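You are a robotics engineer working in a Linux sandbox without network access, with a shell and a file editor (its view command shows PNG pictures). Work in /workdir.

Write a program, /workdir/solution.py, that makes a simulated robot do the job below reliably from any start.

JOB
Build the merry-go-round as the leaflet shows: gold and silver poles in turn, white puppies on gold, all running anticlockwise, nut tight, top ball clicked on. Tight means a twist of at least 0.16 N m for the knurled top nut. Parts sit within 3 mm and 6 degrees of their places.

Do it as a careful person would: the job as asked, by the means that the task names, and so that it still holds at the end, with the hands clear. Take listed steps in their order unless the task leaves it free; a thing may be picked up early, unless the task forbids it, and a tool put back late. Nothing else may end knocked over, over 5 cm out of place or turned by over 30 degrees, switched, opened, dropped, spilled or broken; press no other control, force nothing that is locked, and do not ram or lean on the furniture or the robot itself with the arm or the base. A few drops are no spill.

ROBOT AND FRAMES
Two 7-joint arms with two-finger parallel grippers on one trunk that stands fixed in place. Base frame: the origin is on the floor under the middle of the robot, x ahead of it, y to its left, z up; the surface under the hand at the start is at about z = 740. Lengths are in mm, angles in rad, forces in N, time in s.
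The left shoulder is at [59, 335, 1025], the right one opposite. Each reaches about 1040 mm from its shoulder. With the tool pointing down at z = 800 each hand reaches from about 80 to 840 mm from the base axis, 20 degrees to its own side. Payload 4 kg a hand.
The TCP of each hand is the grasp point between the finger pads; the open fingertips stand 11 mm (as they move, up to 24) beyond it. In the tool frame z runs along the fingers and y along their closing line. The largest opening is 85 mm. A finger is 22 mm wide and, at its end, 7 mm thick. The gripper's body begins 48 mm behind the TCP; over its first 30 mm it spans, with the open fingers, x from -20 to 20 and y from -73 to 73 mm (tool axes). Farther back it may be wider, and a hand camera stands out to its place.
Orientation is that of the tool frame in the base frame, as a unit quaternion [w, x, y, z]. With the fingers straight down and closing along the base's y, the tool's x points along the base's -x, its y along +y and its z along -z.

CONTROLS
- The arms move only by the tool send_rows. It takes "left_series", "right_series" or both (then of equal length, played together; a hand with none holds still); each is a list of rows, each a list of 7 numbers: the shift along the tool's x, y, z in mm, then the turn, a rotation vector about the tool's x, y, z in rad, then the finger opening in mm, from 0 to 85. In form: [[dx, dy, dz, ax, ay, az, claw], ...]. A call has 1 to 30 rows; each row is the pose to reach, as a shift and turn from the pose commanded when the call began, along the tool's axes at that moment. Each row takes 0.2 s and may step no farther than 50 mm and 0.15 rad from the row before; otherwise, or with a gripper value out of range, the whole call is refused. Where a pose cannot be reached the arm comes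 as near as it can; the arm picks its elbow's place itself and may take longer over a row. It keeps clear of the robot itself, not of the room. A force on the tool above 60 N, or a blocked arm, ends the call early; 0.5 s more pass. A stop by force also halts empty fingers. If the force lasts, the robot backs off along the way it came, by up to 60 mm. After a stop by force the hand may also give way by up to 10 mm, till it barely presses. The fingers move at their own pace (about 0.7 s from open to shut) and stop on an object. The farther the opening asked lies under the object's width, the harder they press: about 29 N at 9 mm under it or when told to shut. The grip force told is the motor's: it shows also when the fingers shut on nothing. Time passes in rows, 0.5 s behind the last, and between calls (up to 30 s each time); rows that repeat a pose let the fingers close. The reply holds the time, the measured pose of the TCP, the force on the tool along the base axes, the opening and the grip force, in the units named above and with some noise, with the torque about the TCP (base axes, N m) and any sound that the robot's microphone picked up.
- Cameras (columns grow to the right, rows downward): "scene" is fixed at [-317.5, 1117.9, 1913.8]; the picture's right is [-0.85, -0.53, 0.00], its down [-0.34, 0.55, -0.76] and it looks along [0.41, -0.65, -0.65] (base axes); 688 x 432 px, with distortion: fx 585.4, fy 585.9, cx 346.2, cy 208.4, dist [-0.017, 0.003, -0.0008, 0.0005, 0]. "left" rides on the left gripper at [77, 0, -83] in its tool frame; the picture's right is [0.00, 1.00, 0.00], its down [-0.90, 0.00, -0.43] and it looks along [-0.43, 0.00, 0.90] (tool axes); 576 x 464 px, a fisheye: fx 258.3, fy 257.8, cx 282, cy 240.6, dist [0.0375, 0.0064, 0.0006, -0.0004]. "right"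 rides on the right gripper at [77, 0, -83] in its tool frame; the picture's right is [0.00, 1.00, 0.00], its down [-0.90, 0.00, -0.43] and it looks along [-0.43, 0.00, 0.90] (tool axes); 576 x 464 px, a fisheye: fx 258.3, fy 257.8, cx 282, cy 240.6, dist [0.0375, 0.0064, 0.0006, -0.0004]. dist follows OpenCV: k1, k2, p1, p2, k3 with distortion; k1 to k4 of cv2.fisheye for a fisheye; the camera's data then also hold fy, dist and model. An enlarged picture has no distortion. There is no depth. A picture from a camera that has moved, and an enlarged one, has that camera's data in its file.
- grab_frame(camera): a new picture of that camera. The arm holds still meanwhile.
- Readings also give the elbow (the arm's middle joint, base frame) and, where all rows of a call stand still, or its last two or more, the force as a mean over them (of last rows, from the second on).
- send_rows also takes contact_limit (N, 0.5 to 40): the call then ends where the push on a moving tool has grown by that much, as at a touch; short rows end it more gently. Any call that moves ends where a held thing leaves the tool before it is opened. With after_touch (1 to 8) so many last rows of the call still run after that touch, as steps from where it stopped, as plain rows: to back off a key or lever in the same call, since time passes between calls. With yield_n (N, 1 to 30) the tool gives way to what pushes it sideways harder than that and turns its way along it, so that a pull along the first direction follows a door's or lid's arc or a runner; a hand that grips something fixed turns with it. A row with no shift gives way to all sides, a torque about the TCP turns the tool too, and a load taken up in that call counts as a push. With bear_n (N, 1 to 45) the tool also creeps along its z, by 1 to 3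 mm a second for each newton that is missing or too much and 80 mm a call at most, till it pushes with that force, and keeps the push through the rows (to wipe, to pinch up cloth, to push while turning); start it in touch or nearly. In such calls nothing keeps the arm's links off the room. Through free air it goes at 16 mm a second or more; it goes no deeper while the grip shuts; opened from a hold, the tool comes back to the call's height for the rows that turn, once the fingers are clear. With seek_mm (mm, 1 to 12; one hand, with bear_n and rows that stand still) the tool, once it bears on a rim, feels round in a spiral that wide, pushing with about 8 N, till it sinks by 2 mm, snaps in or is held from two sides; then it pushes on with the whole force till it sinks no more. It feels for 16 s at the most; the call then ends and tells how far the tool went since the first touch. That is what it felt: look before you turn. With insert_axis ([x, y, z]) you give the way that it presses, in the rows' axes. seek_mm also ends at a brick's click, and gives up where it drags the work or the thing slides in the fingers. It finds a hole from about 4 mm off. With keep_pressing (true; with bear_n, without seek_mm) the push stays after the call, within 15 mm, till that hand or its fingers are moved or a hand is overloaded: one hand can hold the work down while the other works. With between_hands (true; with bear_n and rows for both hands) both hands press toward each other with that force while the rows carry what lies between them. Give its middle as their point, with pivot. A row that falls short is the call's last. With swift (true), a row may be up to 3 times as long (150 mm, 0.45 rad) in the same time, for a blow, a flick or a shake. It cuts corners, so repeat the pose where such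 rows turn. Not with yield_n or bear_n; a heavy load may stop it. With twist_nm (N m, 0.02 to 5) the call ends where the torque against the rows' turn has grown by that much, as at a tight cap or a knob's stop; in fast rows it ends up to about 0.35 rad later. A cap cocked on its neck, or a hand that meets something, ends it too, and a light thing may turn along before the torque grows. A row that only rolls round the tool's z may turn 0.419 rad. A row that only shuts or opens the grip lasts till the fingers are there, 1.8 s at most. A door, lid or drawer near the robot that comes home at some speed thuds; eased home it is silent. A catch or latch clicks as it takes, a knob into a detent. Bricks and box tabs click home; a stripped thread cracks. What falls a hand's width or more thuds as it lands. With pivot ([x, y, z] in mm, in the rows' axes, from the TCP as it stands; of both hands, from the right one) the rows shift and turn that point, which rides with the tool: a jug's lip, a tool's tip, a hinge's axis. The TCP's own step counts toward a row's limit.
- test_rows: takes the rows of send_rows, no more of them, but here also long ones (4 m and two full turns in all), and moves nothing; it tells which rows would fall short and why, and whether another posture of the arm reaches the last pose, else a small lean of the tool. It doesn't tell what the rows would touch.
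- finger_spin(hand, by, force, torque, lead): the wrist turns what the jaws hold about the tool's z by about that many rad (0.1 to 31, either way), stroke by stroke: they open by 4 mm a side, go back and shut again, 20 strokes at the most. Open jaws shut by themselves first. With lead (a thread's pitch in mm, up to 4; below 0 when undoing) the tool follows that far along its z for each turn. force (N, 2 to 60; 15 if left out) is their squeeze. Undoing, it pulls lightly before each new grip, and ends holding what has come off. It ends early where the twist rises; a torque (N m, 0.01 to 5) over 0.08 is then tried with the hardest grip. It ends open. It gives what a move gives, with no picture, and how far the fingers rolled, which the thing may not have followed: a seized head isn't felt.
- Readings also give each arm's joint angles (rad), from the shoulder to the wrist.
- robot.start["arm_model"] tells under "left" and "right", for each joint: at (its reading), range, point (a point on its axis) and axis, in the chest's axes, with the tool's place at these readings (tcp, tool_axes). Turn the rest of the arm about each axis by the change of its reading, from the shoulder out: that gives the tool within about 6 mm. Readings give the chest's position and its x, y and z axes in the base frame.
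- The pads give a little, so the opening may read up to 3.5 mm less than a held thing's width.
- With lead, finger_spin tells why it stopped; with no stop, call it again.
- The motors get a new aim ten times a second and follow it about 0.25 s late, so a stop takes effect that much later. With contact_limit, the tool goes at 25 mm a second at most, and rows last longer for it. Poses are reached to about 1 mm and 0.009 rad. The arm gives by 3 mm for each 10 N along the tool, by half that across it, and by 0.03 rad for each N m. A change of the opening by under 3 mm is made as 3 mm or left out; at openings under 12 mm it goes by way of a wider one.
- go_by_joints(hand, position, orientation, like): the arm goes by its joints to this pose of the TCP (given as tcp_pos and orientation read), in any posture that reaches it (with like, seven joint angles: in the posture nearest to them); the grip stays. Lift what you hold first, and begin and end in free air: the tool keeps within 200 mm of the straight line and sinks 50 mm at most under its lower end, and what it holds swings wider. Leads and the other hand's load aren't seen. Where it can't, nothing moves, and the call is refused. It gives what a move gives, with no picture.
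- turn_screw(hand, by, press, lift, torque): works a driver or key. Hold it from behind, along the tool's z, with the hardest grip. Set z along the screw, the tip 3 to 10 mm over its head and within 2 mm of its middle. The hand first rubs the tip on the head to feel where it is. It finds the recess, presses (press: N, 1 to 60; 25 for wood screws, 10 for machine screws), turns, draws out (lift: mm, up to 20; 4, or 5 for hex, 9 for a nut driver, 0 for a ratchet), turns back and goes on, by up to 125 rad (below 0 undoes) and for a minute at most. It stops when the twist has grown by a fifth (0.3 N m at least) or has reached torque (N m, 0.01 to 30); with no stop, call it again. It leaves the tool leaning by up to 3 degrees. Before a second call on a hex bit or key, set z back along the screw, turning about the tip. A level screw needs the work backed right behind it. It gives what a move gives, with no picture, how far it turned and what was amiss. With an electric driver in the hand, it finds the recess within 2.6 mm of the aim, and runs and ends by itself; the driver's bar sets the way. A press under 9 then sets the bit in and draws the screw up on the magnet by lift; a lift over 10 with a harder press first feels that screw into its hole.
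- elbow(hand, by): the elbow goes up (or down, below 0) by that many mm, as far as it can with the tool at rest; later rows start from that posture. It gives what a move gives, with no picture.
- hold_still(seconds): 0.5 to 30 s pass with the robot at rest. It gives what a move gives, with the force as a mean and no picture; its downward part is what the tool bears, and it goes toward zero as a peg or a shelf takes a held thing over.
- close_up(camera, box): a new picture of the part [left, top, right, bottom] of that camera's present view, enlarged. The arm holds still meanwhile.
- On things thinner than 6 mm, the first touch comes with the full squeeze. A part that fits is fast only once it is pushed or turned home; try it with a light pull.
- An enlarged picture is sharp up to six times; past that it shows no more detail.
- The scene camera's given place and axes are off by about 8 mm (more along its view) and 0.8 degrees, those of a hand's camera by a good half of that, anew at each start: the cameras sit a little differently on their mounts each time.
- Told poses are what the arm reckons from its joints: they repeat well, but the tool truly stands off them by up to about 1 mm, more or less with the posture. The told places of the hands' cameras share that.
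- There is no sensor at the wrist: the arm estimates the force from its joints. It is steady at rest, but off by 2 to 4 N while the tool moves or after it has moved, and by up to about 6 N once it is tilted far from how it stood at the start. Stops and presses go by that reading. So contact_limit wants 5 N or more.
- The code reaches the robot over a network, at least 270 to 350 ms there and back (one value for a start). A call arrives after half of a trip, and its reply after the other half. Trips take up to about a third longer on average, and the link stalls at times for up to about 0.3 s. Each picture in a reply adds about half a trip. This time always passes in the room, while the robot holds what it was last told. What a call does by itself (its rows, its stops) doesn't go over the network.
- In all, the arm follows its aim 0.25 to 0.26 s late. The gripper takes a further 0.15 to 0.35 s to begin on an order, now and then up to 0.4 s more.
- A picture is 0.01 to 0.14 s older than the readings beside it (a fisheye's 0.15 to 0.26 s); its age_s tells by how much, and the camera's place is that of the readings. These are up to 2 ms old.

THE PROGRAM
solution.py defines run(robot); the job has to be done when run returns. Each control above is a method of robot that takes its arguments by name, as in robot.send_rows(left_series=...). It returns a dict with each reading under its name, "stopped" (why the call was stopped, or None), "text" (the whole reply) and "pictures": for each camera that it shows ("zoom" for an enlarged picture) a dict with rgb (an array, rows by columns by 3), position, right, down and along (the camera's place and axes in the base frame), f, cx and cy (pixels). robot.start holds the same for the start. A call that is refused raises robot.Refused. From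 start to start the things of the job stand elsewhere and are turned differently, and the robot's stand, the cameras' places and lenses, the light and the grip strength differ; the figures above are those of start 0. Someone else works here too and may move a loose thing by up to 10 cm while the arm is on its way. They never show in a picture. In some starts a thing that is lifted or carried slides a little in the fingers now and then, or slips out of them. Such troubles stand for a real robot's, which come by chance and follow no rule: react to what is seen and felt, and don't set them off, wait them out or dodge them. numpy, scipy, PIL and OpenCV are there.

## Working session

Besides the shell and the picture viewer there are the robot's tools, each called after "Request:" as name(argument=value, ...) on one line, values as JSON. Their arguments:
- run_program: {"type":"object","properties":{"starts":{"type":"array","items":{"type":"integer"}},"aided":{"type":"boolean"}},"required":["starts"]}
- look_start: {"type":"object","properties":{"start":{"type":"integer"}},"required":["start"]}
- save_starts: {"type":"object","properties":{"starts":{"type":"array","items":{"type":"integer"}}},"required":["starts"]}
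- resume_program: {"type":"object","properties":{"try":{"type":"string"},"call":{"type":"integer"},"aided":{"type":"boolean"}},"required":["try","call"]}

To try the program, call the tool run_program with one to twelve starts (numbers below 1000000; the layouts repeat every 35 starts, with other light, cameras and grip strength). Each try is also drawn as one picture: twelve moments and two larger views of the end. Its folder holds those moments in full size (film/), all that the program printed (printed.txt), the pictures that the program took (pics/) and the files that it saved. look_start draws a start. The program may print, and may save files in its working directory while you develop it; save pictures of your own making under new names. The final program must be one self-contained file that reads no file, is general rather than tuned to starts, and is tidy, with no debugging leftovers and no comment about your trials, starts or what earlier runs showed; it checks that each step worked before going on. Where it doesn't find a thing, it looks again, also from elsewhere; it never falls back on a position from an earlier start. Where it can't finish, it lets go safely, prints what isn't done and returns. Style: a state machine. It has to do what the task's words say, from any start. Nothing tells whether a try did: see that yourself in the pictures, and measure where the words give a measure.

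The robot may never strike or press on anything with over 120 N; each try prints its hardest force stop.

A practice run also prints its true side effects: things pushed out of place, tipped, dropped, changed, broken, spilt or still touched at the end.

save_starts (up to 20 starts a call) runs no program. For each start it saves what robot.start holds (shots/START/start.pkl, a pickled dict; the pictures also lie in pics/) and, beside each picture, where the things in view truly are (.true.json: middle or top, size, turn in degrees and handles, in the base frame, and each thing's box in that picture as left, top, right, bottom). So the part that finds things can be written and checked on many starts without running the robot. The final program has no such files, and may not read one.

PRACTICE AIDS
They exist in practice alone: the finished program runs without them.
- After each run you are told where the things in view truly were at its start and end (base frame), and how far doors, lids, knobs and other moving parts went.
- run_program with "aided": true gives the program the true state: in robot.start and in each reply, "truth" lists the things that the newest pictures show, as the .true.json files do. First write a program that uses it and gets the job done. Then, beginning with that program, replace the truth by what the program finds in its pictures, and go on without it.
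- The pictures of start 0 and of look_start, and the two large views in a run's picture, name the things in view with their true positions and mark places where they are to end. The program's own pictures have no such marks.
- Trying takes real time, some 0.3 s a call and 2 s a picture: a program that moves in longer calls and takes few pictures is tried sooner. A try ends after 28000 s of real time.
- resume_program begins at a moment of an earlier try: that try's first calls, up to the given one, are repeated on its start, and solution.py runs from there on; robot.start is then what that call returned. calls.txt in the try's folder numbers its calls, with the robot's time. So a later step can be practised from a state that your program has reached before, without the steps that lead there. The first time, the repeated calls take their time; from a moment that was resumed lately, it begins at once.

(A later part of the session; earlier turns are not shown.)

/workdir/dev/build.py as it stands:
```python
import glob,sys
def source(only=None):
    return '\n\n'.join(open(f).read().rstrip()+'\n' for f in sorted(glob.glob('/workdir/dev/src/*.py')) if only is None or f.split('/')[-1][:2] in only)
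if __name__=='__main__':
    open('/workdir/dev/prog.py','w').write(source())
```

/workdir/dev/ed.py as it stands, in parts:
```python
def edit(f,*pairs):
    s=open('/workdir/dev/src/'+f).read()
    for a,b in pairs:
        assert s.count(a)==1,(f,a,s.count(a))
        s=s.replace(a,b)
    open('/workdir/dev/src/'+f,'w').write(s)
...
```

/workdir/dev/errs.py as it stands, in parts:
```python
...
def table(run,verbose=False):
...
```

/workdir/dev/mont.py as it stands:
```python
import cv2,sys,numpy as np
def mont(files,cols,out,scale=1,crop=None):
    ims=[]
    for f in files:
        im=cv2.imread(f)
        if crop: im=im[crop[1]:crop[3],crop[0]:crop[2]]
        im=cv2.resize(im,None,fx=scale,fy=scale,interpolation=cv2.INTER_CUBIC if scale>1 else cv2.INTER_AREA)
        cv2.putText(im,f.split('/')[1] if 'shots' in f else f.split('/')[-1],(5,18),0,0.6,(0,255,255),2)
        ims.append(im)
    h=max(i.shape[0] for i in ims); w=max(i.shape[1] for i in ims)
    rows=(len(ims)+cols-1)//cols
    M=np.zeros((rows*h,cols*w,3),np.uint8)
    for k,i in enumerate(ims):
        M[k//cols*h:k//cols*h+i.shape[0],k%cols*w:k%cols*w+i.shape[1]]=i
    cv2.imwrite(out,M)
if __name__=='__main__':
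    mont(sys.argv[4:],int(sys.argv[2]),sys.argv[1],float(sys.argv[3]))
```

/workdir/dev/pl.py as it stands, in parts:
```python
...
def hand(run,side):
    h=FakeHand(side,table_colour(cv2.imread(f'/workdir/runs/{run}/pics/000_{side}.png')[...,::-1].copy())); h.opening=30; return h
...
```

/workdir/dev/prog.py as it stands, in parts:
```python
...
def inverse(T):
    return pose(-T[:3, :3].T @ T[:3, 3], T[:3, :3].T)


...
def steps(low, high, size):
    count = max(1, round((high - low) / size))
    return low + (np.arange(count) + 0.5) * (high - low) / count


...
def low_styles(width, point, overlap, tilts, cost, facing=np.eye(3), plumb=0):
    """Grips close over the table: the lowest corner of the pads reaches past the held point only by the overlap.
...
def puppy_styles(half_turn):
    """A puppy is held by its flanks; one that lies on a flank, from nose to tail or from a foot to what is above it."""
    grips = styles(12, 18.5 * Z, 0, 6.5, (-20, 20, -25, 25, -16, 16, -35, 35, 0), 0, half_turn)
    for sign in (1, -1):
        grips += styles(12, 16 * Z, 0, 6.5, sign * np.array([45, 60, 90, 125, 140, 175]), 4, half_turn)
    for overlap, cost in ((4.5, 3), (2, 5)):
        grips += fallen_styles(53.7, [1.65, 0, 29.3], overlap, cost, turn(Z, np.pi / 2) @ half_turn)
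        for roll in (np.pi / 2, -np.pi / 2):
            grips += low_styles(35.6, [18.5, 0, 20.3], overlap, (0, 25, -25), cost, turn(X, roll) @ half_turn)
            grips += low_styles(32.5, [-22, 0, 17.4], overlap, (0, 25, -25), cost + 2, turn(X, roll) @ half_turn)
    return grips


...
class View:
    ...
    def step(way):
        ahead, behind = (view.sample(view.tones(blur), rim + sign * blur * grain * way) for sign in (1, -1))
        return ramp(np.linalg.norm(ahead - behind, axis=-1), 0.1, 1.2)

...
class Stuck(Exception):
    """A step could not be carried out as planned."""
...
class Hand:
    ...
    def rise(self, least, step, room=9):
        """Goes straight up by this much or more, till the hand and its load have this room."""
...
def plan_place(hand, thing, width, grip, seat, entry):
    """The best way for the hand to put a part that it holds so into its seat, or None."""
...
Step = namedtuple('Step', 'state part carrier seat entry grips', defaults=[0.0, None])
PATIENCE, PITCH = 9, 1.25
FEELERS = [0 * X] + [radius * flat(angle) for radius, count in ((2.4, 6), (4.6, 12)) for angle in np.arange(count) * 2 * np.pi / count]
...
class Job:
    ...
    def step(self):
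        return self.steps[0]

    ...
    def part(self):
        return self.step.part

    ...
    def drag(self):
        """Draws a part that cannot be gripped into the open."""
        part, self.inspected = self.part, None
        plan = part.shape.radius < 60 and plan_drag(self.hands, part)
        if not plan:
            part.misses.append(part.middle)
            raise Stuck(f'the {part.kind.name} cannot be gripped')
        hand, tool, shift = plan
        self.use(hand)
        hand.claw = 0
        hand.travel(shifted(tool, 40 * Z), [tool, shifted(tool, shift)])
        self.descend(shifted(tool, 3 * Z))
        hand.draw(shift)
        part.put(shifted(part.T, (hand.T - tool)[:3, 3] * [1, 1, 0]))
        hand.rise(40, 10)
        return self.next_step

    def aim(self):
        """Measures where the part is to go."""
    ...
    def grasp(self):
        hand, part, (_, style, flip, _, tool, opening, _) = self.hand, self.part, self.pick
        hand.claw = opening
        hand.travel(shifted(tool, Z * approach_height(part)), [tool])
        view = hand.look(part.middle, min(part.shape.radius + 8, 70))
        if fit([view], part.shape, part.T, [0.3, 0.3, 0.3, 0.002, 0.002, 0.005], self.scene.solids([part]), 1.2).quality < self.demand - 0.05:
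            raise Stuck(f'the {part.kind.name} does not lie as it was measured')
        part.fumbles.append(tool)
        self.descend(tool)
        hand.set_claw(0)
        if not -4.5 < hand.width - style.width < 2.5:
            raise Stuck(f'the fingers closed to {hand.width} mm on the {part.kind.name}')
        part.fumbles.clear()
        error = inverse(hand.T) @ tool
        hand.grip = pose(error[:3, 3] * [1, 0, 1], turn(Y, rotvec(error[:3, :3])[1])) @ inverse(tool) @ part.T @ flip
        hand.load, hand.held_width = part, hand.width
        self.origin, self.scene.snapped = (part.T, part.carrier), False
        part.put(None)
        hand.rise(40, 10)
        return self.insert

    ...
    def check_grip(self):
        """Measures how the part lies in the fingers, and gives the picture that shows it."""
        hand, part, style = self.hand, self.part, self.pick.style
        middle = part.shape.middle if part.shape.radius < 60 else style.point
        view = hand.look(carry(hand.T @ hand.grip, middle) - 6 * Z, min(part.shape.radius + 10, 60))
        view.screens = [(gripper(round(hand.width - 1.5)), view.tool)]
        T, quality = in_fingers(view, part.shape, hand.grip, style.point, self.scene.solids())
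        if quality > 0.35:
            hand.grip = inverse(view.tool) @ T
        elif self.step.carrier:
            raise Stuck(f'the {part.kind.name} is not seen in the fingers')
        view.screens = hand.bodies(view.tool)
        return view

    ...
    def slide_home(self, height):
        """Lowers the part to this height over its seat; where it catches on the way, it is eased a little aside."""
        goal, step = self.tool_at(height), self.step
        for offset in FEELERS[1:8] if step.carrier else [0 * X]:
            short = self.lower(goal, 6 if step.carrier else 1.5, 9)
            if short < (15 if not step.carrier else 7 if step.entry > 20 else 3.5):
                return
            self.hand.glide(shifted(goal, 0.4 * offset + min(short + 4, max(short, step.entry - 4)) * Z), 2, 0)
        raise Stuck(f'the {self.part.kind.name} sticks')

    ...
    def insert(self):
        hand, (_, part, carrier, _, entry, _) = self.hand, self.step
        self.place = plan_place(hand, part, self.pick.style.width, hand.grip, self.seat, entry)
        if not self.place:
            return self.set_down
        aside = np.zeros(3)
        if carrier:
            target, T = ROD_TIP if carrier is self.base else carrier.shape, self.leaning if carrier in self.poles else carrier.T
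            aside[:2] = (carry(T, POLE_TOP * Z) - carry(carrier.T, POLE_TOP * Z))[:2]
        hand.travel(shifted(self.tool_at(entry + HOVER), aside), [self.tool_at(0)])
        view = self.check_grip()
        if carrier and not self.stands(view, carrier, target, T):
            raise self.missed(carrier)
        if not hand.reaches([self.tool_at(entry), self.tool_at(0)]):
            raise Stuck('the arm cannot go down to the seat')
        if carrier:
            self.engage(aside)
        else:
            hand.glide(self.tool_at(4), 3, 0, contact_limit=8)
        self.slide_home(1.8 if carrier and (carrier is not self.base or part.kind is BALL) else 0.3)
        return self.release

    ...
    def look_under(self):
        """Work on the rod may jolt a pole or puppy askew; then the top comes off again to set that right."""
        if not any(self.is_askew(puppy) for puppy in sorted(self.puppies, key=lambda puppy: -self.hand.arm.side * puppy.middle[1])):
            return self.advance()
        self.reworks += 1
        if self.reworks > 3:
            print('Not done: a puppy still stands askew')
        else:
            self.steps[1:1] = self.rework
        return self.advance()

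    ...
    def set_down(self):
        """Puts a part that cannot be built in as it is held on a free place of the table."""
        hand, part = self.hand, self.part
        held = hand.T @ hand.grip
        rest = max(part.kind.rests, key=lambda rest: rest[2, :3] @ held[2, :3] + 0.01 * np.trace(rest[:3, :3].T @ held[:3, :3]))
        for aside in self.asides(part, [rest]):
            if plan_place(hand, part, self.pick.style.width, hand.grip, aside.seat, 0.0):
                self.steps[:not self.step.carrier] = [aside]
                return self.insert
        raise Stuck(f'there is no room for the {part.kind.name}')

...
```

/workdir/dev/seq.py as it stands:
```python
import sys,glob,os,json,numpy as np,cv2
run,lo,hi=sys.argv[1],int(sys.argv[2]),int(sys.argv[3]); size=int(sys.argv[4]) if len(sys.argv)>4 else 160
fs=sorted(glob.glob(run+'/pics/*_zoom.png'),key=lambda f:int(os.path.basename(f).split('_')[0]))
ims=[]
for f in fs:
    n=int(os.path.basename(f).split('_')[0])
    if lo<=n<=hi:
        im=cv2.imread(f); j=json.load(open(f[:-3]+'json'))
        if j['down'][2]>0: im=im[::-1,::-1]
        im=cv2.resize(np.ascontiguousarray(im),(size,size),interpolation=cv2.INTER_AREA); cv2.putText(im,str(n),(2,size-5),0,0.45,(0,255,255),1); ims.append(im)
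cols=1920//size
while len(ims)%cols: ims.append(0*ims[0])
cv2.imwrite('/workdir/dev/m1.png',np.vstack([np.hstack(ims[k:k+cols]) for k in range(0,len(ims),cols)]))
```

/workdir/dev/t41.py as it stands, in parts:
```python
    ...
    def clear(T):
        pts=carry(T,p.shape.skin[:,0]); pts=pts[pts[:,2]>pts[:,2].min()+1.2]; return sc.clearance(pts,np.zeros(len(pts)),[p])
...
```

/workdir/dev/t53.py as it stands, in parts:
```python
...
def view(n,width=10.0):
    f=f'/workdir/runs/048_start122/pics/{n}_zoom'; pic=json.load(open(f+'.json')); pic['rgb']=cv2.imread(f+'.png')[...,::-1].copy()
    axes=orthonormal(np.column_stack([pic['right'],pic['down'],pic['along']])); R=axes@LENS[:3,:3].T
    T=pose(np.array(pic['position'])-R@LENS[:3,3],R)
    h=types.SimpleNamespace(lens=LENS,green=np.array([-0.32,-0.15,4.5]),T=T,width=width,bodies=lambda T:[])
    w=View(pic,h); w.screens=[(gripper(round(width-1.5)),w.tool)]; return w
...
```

View /workdir/dev/m1.png

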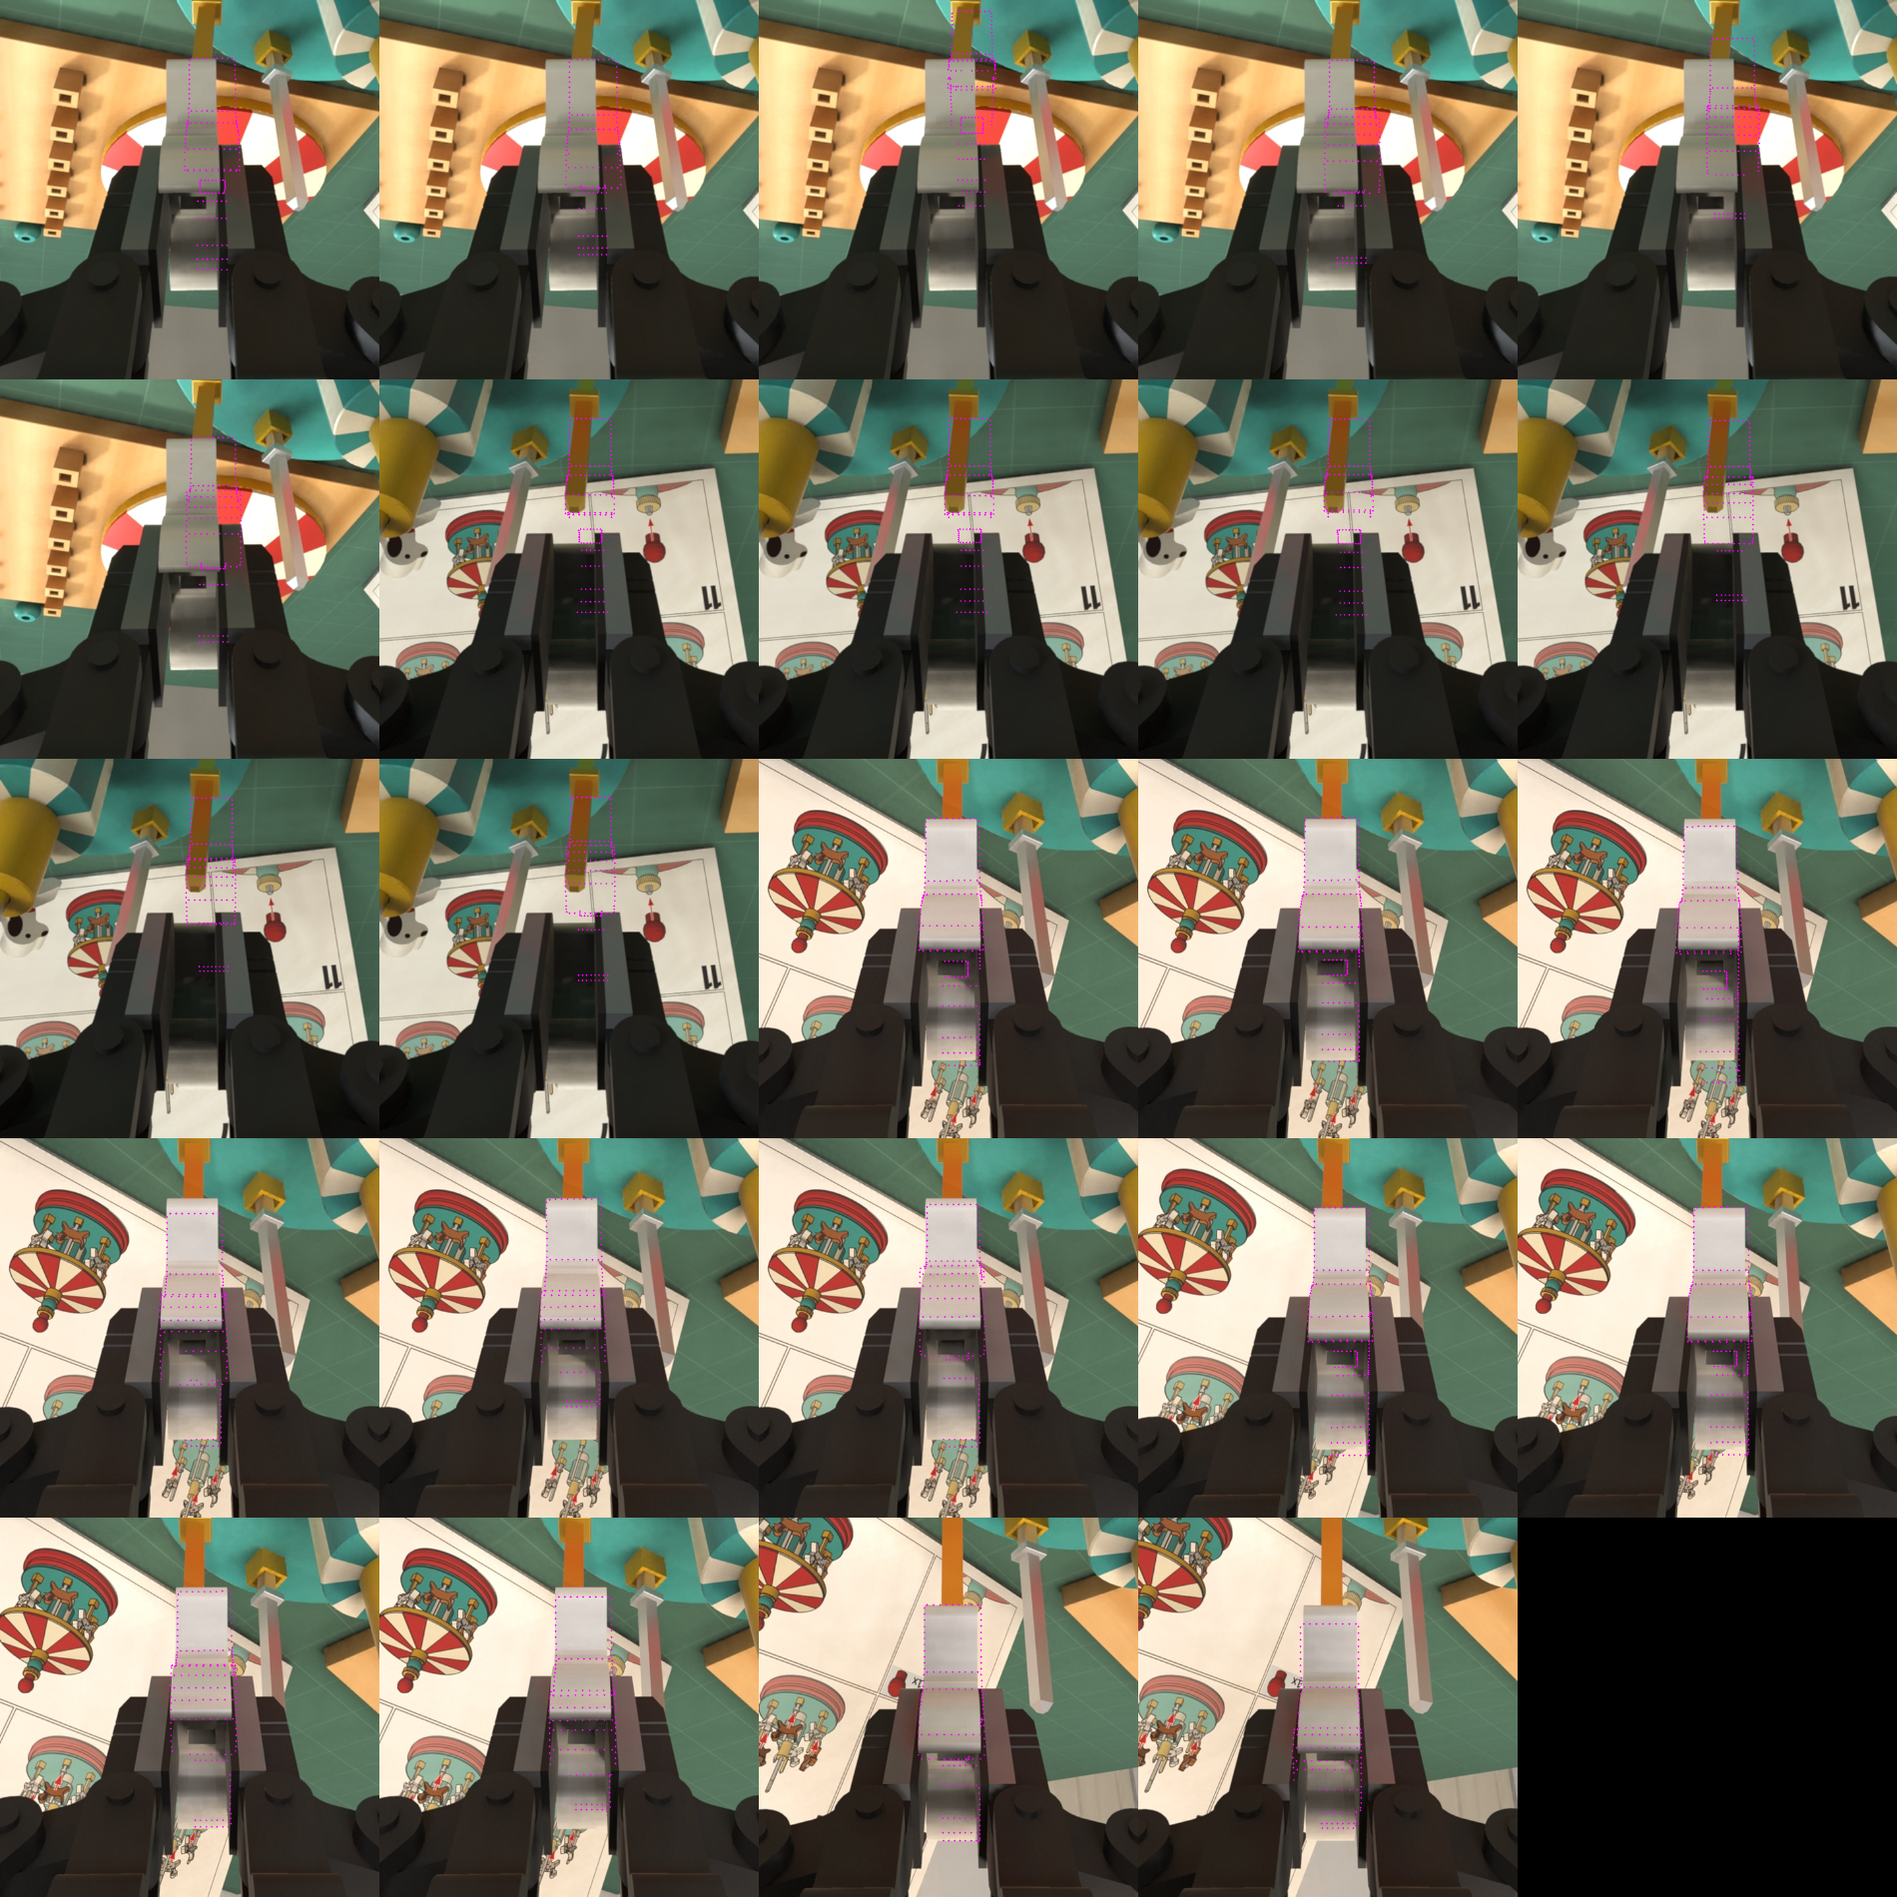

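```bash
cd /workdir; python3 dev/seq.py runs/048_start126 330 700 128
```

```text
(no output)
```

View /workdir/dev/m1.png

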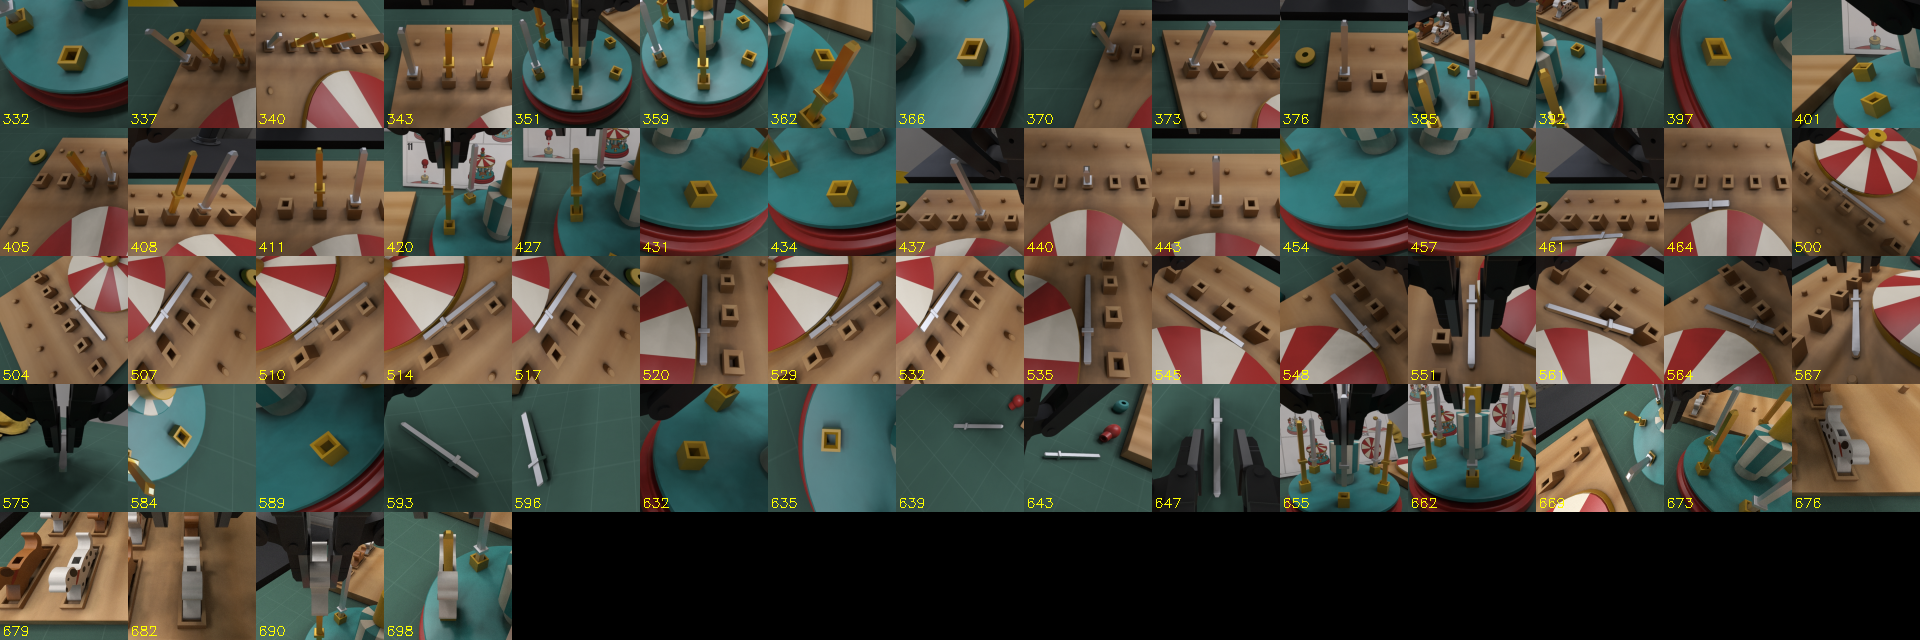

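```bash
cd /workdir; grep -n finger_spin runs/047_start121/calls.txt | tr '\n' ';'; echo; grep -n finger_spin runs/047_start117/calls.txt | tr '\n' ';'; echo;  grep -n finger_spin runs/048_start124/calls.txt | tr '\n' ';'; echo; grep -n finger_spin runs/047_start119/calls.txt | tr '\n' ';'; grep -h "finger_spin" runs/046_*/log.txt | cut -c1-220 | head -40; python3 dev/seq.py runs/047_start121 860 1130 128
```

```text
913:913 1932.6 s finger_spin;914:914 2005.1 s finger_spin;915:915 2051.1 s finger_spin;929:929 2086.8 s finger_spin;977:977 2251.7 s finger_spin;978:978 2324.1 s finger_spin;979:979 2396.1 s finger_spin;980:980 2416.1 s finger_spin;1297:1297 3129.4 s finger_spin;1298:1298 3191.1 s finger_spin;1299:1299 3245.5 s finger_spin;
1053:1053 2332.2 s finger_spin;1054:1054 2405.0 s finger_spin;1055:1055 2454.9 s finger_spin;1101:1101 2627.0 s finger_spin;1102:1102 2698.6 s finger_spin;1103:1103 2768.7 s finger_spin;1377:1377 3418.0 s finger_spin;1378:1378 3477.7 s finger_spin;1379:1379 3539.9 s finger_spin;1428:1428 3722.3 s finger_spin;1429:1429 3793.7 s finger_spin;1430:1430 3862.5 s finger_spin;1724:1724 4506.6 s finger_spin;1725:1725 4566.1 s finger_spin;1726:1726 4630.7 s finger_spin;
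793:793 1636.8 s finger_spin;794:794 1698.6 s finger_spin;795:795 1750.9 s finger_spin;816:816 1846.5 s finger_spin;817:817 1916.7 s finger_spin;818:818 1984.0 s finger_spin;1072:1072 2547.0 s finger_spin;1073:1073 2606.6 s finger_spin;1074:1074 2660.5 s finger_spin;1125:1125 2836.9 s finger_spin;1126:1126 2907.3 s finger_spin;1127:1127 2975.9 s finger_spin;1356:1356 3482.2 s finger_spin;1357:1357 3542.8 s finger_spin;1358:1358 3607.6 s finger_spin;
830:830 1838.4 s finger_spin;831:831 1898.0 s finger_spin;832:832 1953.7 s finger_spin;888:888 2167.1 s finger_spin;889:889 2237.3 s finger_spin;890:890 2289.6 s finger_spin;1115:1115 2786.2 s finger_spin;1116:1116 2846.7 s finger_spin;1117:1117 2901.4 s finger_spin;   call 755 finger_spin stopped=None {'fingers rolled': 16.005, 'strokes': 6}  right: F=[0.6, -0.5, 0.5] w=41.6 p=[545.1, -34.1, 964.5]
   call 756 finger_spin stopped=None {'fingers rolled': 13.439, 'strokes': 5}  right: F=[1.8, -0.1, 0.6] w=41.2 p=[545.1, -34.1, 962.9]
   call 757 finger_spin stopped=the twist at the wrist rose to the torque asked for {'fingers rolled': 7.854, 'strokes': 5}  right: F=[1.0, 0.3, 0.1] w=41.6 p=[545.1, -34.0, 962.5]
   call 769 finger_spin stopped=None {'fingers rolled': 15.882, 'strokes': 6}  right: F=[-0.5, 0.3, -2.2] w=41.6 p=[484.4, -76.4, 965.7]
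   call 770 finger_spin stopped=None {'fingers rolled': 12.566, 'strokes': 5}  right: F=[0.4, 0.5, -1.2] w=41.2 p=[484.6, -76.4, 964.3]
   call 771 finger_spin stopped=the twist at the wrist rose to the torque asked for {'fingers rolled': 8.744, 'strokes': 5}  right: F=[-1.7, -0.2, -1.5] w=41.6 p=[484.5, -76.3, 963.0]
   call 786 finger_spin stopped=None {'fingers rolled': 16.005, 'strokes': 6}  left: F=[-1.5, 1.6, -2.2] w=41.6 p=[595.7, 50.6, 964.9]
   call 787 finger_spin stopped=None {'fingers rolled': 16.005, 'strokes': 6}  left: F=[0.1, 2.5, -1.4] w=41.6 p=[595.7, 50.5, 962.1]
   TWIST call 788 finger_spin screw nut ('brown', 2) at -47: (0.0, 1) -> (-6.0, 0)
   TWIST call 788 finger_spin screw nut ('silver', 2) at -48: (0.0, 0) -> (-4.0, 0)
   call 788 finger_spin stopped=the twist at the wrist rose to the torque asked for {'fingers rolled': 5.603, 'strokes': 4}  left: F=[-1.6, 0.6, -1.2] w=41.6 p=[595.8, 51.7, 962.8]
   call 837 finger_spin stopped=None {'fingers rolled': -13.788, 'strokes': 5} t: 1892.5 left_tcp_pos: [595.7, 51.0, 962.4] left_orientation: [0.001, 0.335, 0.942, -0.002] left_contact_force: [-2.4, 0.4, -2.5] left_mean 
   call 838 finger_spin stopped=None {'fingers rolled': -12.566, 'strokes': 5} t: 1962.2 left_tcp_pos: [595.9, 50.6, 965.1] left_orientation: [0.006, 0.332, 0.943, 0.003] left_contact_force: [-1.0, 1.3, -2.3] left_mean f
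   call 839 finger_spin stopped=it has come off its thread and is still held {'fingers rolled': -12.566, 'strokes': 5} t: 2030.2 left_tcp_pos: [595.1, 50.4, 972.7] left_orientation: [0.005, 0.337, 0.941, 0.008] left_cont
   call 1074 finger_spin stopped=None {'fingers rolled': 15.708, 'strokes': 6}  left: F=[-0.7, 2.1, -1.2] w=41.6 p=[595.4, 50.5, 966.3]
   call 1075 finger_spin stopped=None {'fingers rolled': 15.533, 'strokes': 6}  left: F=[0.5, 1.6, -3.1] w=41.6 p=[595.5, 50.3, 963.5]
   call 1076 finger_spin stopped=the twist at the wrist rose to the torque asked for {'fingers rolled': 6.301, 'strokes': 5}  left: F=[-0.1, 1.4, -1.4] w=41.6 p=[595.3, 50.6, 962.1]
   call 1109 finger_spin stopped=None {'fingers rolled': -14.661, 'strokes': 6} t: 2792.2 left_tcp_pos: [595.5, 50.7, 962.3] left_orientation: [-0.006, 0.415, 0.91, -0.002] left_contact_force: [-1.4, 1.3, -3.2] left_mean
   call 1110 finger_spin stopped=None {'fingers rolled': -12.741, 'strokes': 5} t: 2861.7 left_tcp_pos: [595.6, 50.7, 965.8] left_orientation: [-0.004, 0.335, 0.942, -0.008] left_contact_force: [-1.5, 1.7, -2.4] left_mea
   call 1111 finger_spin stopped=None {'fingers rolled': -12.566, 'strokes': 5} t: 2932.1 left_tcp_pos: [595.6, 50.8, 968.2] left_orientation: [0.002, 0.336, 0.942, -0.005] left_contact_force: [-1.1, 0.6, -1.6] left_mean
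   call 1112 finger_spin stopped=None {'fingers rolled': -7.383, 'strokes': 7} t: 3009.7 left_tcp_pos: [594.0, 50.7, 970.4] left_orientation: [0.005, 0.98, 0.197, 0.003] left_contact_force: [-1.4, 1.3, -2.2] left_mean fo
   call 1113 finger_spin stopped=it turns too hard, or the strokes slip, at about 0.37 N m {'fingers rolled': -3.56, 'strokes': 4} t: 3044.4 left_tcp_pos: [595.2, 50.8, 971.0] left_orientation: [0.007, 0.843, 0.538, 0.00
   call 1126 finger_spin stopped=None {'fingers rolled': -6.842, 'strokes': 8} t: 3137.4 left_tcp_pos: [595.5, 51.2, 968.4] left_orientation: [0.001, 0.882, 0.471, 0.0] left_contact_force: [-1.6, 1.0, -3.1] left_mean for
   TWIST call 1127 finger_spin unscrew nut ('brown', 10) at -166: (1.0, 1) -> (-1.0, 0)
   call 1127 finger_spin stopped=None {'fingers rolled': -10.996, 'strokes': 5} t: 3202.2 left_tcp_pos: [595.9, 50.4, 970.5] left_orientation: [0.005, 0.308, 0.951, -0.002] left_contact_force: [-0.8, 1.2, -1.4] left_mean
   call 1128 finger_spin stopped=None {'fingers rolled': -12.566, 'strokes': 5} t: 3278.9 left_tcp_pos: [596.1, 50.1, 972.4] left_orientation: [0.007, 0.321, 0.947, 0.001] left_contact_force: [-1.9, 0.4, -1.6] left_mean 
   call 1129 finger_spin stopped=the grip shut on nothing {'fingers rolled': -3.351, 'strokes': 3} t: 3322.7 left_tcp_pos: [595.1, 51.4, 977.7] left_orientation: [0.004, 0.985, -0.174, 0.007] left_contact_force: [-1.8, 0
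   call 1374 finger_spin stopped=None {'fingers rolled': 14.486, 'strokes': 6}  left: F=[-1.1, 0.4, -1.2] w=41.6 p=[594.9, 49.8, 964.2]
   call 1375 finger_spin stopped=None {'fingers rolled': 15.708, 'strokes': 6}  left: F=[-1.8, 0.5, -0.6] w=41.6 p=[595.1, 50.4, 962.1]
   call 1376 finger_spin stopped=the twist at the wrist rose to the torque asked for {'fingers rolled': 6.964, 'strokes': 5}  left: F=[-1.4, 0.0, -1.0] w=41.6 p=[594.7, 49.6, 961.3]
   call 895 finger_spin stopped=None {'fingers rolled': 14.835, 'strokes': 6}  right: F=[-0.9, 1.5, 0.0] w=41.6 p=[425.8, -62.2, 964.0]
   call 896 finger_spin stopped=None {'fingers rolled': 13.439, 'strokes': 5}  right: F=[-0.4, 1.9, -0.1] w=41.1 p=[426.0, -61.6, 962.1]
   call 897 finger_spin stopped=the twist at the wrist rose to the torque asked for {'fingers rolled': 8.762, 'strokes': 5}  right: F=[-0.7, 1.7, 0.0] w=41.6 p=[426.3, -61.9, 961.7]
   call 770 finger_spin stopped=None {'fingers rolled': 16.005, 'strokes': 6}  left: F=[1.7, -0.3, -0.5] w=41.6 p=[334.6, 64.8, 965.5]
   call 771 finger_spin stopped=None {'fingers rolled': 15.882, 'strokes': 6}  left: F=[0.6, -2.3, 0.5] w=41.6 p=[334.6, 64.5, 962.5]
   call 772 finger_spin stopped=the twist at the wrist rose to the torque asked for {'fingers rolled': 5.62, 'strokes': 4}  left: F=[1.1, -0.8, 0.2] w=41.6 p=[334.4, 65.0, 961.5]
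```

View /workdir/dev/m1.png

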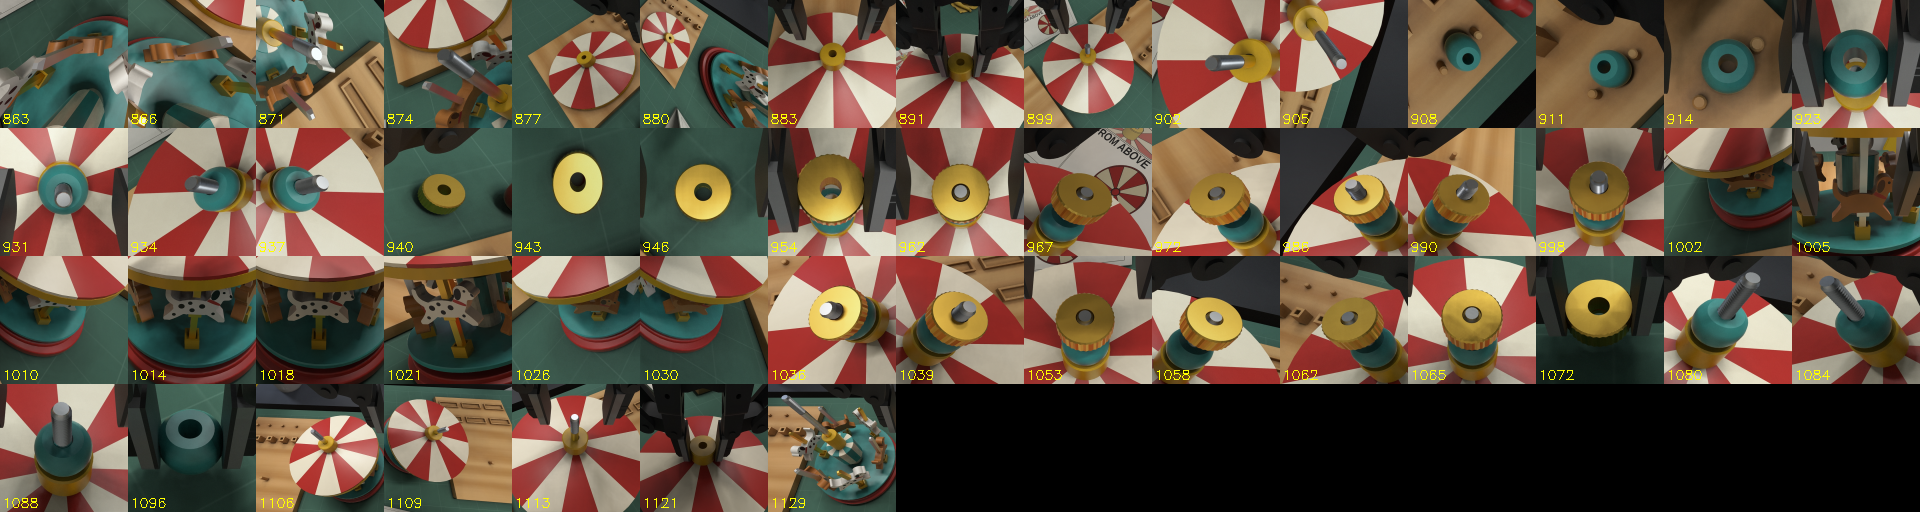

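```bash
cd /workdir; F=""; for x in 034_start22:012 043_start77:005 044_start80:016 044_start77:108 044_start77:175 036_start33:093; do r=${x%:*}; n=${x#*:}; F="$F $(ls runs/$r/fits/${n}_*.jpg)"; grep -B4 -A5 "held#$((10#$n)) " runs/$r/log.txt | cut -c1-170; echo; done; python3 dev/mont.py dev/m1.png 6 0.55 $F
```

```text
[195 t=414 real=496] grasp turntable
   pick left tilt 40 yaw -90 open 44 cost 0.82
   fit#11 q=0.88 at [542.9 159.6 770.5] d=[-0.  -0.1  0.1] rot=[-0. -0. -0.] lean=0.0 true-[0.1 0.4 1.5]
[202 t=433 real=510] insert turntable
   held#12 q=0.64 at [499.5 -81.9 981.1] d=[ 0.5 -0.1 -1.6] rot=[ 1.4 -0.1  0.2] lean=1.1 true-[-0.5  1.6  0.5]
   fit#13 q=0.00 at [499.2 -81.8 940.1] d=[0. 0. 0.] rot=[0. 0. 0.] lean=0.0
[212 t=456 real=541] release turntable
[214 t=461 real=545] check turntable
   loc#14 q=0.98 at [498.9 -81.9 786.2] d=[-0.3 -0.1 -0.4] rot=[0.  0.  1.9] lean=0.0 true-[ 0.1  0.9 -0.2]
[215 t=461 real=546] done turntable

[102 t=238 real=290] grasp bearing ring
   pick right tilt 35 yaw 61 open 50 cost 2.76
   fit#4 q=0.94 at [ 417.9 -204.8  762.8] d=[0.1 0.2 0.2] rot=[ 0. -0. -0.] lean=0.0 true-[ 0.1  0.8 -0.8]
[110 t=261 real=309] insert bearing ring
   held#5 q=0.61 at [ 401.  -498.9  759.3] d=[0.1 0.1 0.9] rot=[-2.8  0.8 -0. ] lean=2.8 true-[ 1.   2.  -1.8]
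[117 t=275 real=328] release bearing ring
[119 t=278 real=330] next_step bearing ring
[119 t=278 real=330] choose bearing ring
[119 t=278 real=331] aim bearing ring
   loc#6 q=0.87 at [595.5  50.7 940.2] d=[-1.9 -0.2  0.3] rot=[ 0. -0. -0.] lean=0.0

   FLIPPED 167 [0.532, 0.316, -0.154, 1.819, 2.358, -0.679, -1.822]
   FLIPPED 168 [0.553, 0.281, -0.127, 1.765, 2.41, -0.744, -1.902]
   REFUSED go_by_joints it found no way there; nothing moved {'hand': 'left', 'position': [662.766, 238.325, 978.054], 'orientation': [0.176, 0.856, 0.374, 0.312], 'like'
   REFUSED go_by_joints it found no way there; nothing moved {'hand': 'left', 'position': [662.766, 238.325, 978.054], 'orientation': [0.176, 0.856, 0.374, 0.312], 'like'
   held#16 q=0.60 at [580.4 -22.3 986.9] d=[ 0.  -0.   0.1] rot=[-7.7  0.6 -0. ] lean=7.7 true-[-0.4 -3.6 -1.9]
   fit#17 q=0.87 at [580.7 -22.7 938.8] d=[-0.2 -0.  -0.1] rot=[ 0. -0.  0.] lean=0.0
   call 178 send_rows stopped=stopped in row 3 (left hand): the force on the tool changed by as much as was asked; the commanded pose now lies on the row's line, as far a
   call 179 send_rows stopped=stopped in row 3 (left hand): the force on the tool changed by as much as was asked; the commanded pose now lies on the row's line, as far a
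   call 181 send_rows stopped=stopped in row 3 (left hand): the force on the tool changed by as much as was asked; the commanded pose now lies on the row's line, as far a
   call 182 send_rows stopped=stopped in row 2 (left hand): the force on the tool changed by as much as was asked; the commanded pose now lies on the row's line, as far a

[1145 t=2686 real=2820] grasp white puppy
   pick left tilt 11 yaw -175 open 67.7 cost 12.25
   fit#107 q=0.77 at [449.2 288.3 766.8] d=[-0.3 -0.2  0.3] rot=[ 0. -0. -0.] lean=81.0 true-[-1.8  0.2  0.2]
[1152 t=2700 real=2830] insert white puppy
   held#108 q=0.47 at [400.3  80.3 780.3] d=[ 0.4 -0.3  0. ] rot=[-0.1 -0.1  0.1] lean=0.2 true-[ 0.1 -0.6 -0.6]
[1159 t=2722 real=2863] release white puppy
[1161 t=2726 real=2866] next_step white puppy
   truth leans [('g', -102, 0), ('s', -161, 0), ('g', 139, 0), ('s', -42, 0)] table -101.0 0
[1161 t=2726 real=2866] choose white puppy
[1161 t=2726 real=2869] aim white puppy

[2107 t=5461 real=7104] grasp nut
   pick left tilt 15 yaw 41 open 41.579044926779765 cost 4.57
   fit#174 q=0.70 at [596.5  51.6 915.9] d=[-0.3  0.2 -0.1] rot=[-0. -0. -0.] lean=0.0
[2115 t=5479 real=7133] insert nut
   held#175 q=0.34 at [400.5  80.1 761.6] d=[-0.1  0.2  0.3] rot=[ 0.1 -0.1  0. ] lean=0.2
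[2122 t=5494 real=7158] release nut
[2124 t=5498 real=7162] next_step nut
   truth leans [('g', -102, 0), ('s', -161, 0), ('g', 139, 0), ('s', -42, 0)] table -101.0 0
[2124 t=5498 real=7162] choose nut
[2124 t=5498 real=7162] aim nut

[649 t=1342 real=1504] grasp white puppy
   pick left tilt 0 yaw -90 open 26 cost 6.34
   fit#92 q=0.74 at [315.2 259.3 778.8] d=[ 0.2  0.1 -0.1] rot=[-0.  0. -0.] lean=0.0 true-[-0.2 -0.3 -1.8]
[656 t=1355 real=1517] insert white puppy
   held#93 q=0.64 at [368.6 -52.2 896. ] d=[-0.3  0.2 -0. ] rot=[ 2.2 -1.2  0.1] lean=2.4 true-[-0.1 -0.9 -0.9]
   fit#94 q=0.57 at [368.8 -52.8 826.4] d=[-0.1 -0.4 -0.2] rot=[-0. -0.  0.] lean=0.1 true-[ 0.2 -0.2  0.6]
[665 t=1380 real=1567] release white puppy
[667 t=1383 real=1574] check white puppy
   loc#95 q=0.68 at [368.7 -52.4 783.2] d=[-0.  -0.   0.3] rot=[ 0.5 -0.  -0. ] lean=0.5 true-[-0.1 -1.4 -0.7]
[668 t=1383 real=1575] done white puppy
```

View /workdir/dev/m1.png

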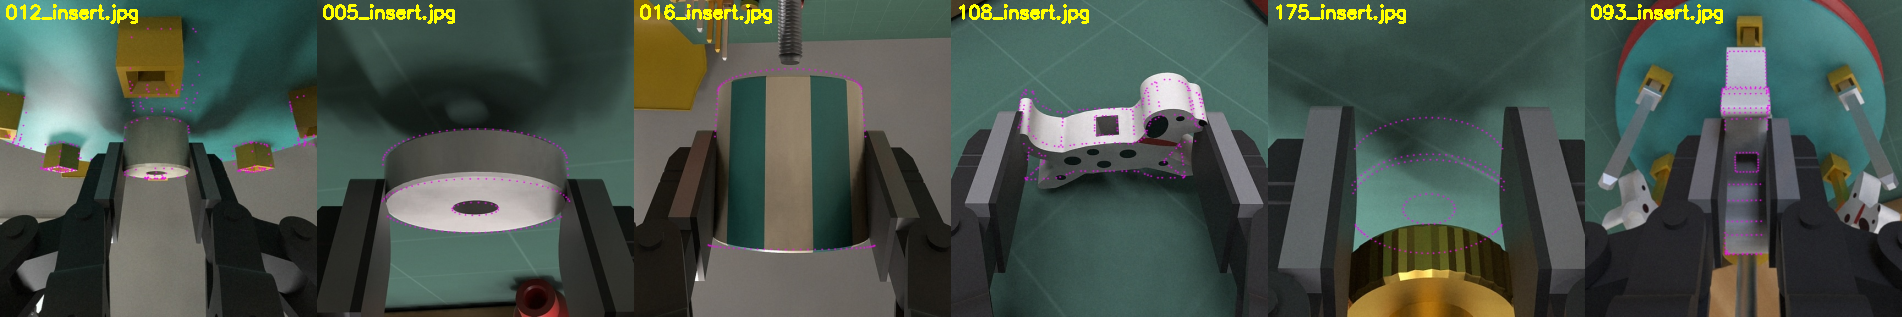

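```bash
cd /workdir/dev; cat ed.py; python3 - <<'E'
from ed import *
edit('20_parts',("low_styles(35.6, [18.5, 0, 20.3],","low_styles(38.8, [18.5, 0, 19.6],"))
edit('70_job',
('''        """Measures how the part lies in the fingers, and gives the picture that shows it."""''',
 '''        """Measures how the part lies in the fingers; gives the picture that shows it, or None if it is not made out."""'''),
('''        if quality > 0.35:
            hand.grip = inverse(view.tool) @ T
        elif self.step.carrier:
            raise Stuck(f'the {part.kind.name} is not seen in the fingers')
        view.screens''','''        if quality < self.demand - 0.2:
            return None
        hand.grip = inverse(view.tool) @ T
        view.screens'''),
('''        view = self.check_grip()
''','''        view = self.check_grip()
        if carrier and not view:
            print(f'insert: the {part.kind.name} does not lie in the fingers as it was taken')
            self.setbacks += 1
            return self.set_down
'''),
('''            if short < (15 if not step.carrier else''','''            if short < (15 + step.entry if not step.carrier else'''),
('''        """Puts a part that cannot be built in as it is held on a free place of the table."""''',
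 '''        """Puts a part that cannot be built in as it is held on a free place, from high enough in case it hangs low."""'''),
('''            if plan_place(hand, part, self.pick.style.width, hand.grip, aside.seat, 0.0):
                self.steps[:not self.step.carrier] = [aside]''',
 '''            if plan_place(hand, part, self.pick.style.width, hand.grip, aside.seat, HANG):
                self.steps[:not self.step.carrier] = [aside._replace(entry=HANG)]'''),
('''        part.fumbles.clear()
        error''','''        if self.setbacks < 2:
            part.fumbles.clear()
        error'''),
('''        hand.rise(40, 10)
        return self.insert
''','''        hand.rise(40, 10)
        part.fumbles.clear()
        return self.insert
'''),
("PATIENCE, PITCH = 9, 1.25","PATIENCE, REWORKS, PITCH, HANG = 9, 5, 1.25, 25.0"),
("if self.reworks > 3:","if self.reworks > REWORKS:"),
)
E
python3 build.py; diff solution_v10.py prog.py; cat stub_drop.py; sed -n 200,260p harness.py
```

```text
def edit(f,*pairs):
    s=open('/workdir/dev/src/'+f).read()
    for a,b in pairs:
        assert s.count(a)==1,(f,a,s.count(a))
        s=s.replace(a,b)
    open('/workdir/dev/src/'+f,'w').write(s)
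def between(f,start,end,new):
    s=open('/workdir/dev/src/'+f).read(); assert s.count(start)==1,(start,s.count(start)); i=s.index(start); j=s.index(end,i+1) if end else len(s)
    open('/workdir/dev/src/'+f,'w').write(s[:i]+new+s[j:])
import sys; sys.path.insert(0,'/workdir/dev')
import harness
def chance(part):
    n=part.kind.name
    return 0 if n in('turntable','canopy') else 0.6 if 'puppy' in n else 0.5 if 'pole' in n else 0.5 if n in('bead','nut','top ball') else 0.35
def run(robot):
    harness.go(robot,setup=harness.dropper(int(abs(robot.start['left_tcp_pos'][0])*10),chance))
            return insert0(job)
        insert.__name__='insert'; P.Job.insert=insert
        give0=P.Job.give_up; P.PATIENCE=7
        def give_up(job):
            steps=job.steps; job.steps=steps[:2 if not steps[0].carrier else 1]; part=job.steps[-1].part; give0(job)
            if part.T is None or part in job.large or job.uncalibrated: job.steps=steps; return job.finish
            job.steps=[s for s in steps if s.carrier and s.part is not part and s.carrier is not part]
            if part in job.poles+job.puppies: job.steps=[s for s in job.steps if s.state not in(job.review,job.look_under)]
            else: job.steps=[]
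            job.setbacks=job.passes=0; part.misses.clear(); return job.next_step
        give_up.__name__='give_up'; P.Job.give_up=give_up
    return setupTraceback (most recent call last):
  File "<stdin>", line 2, in <module>
  File "/workdir/dev/ed.py", line 2, in edit
    s=open('/workdir/dev/src/'+f).read()
      ~~~~^^^^^^^^^^^^^^^^^^^^^^^
FileNotFoundError: [Errno 2] No such file or directory: '/workdir/dev/src/20_parts'
```

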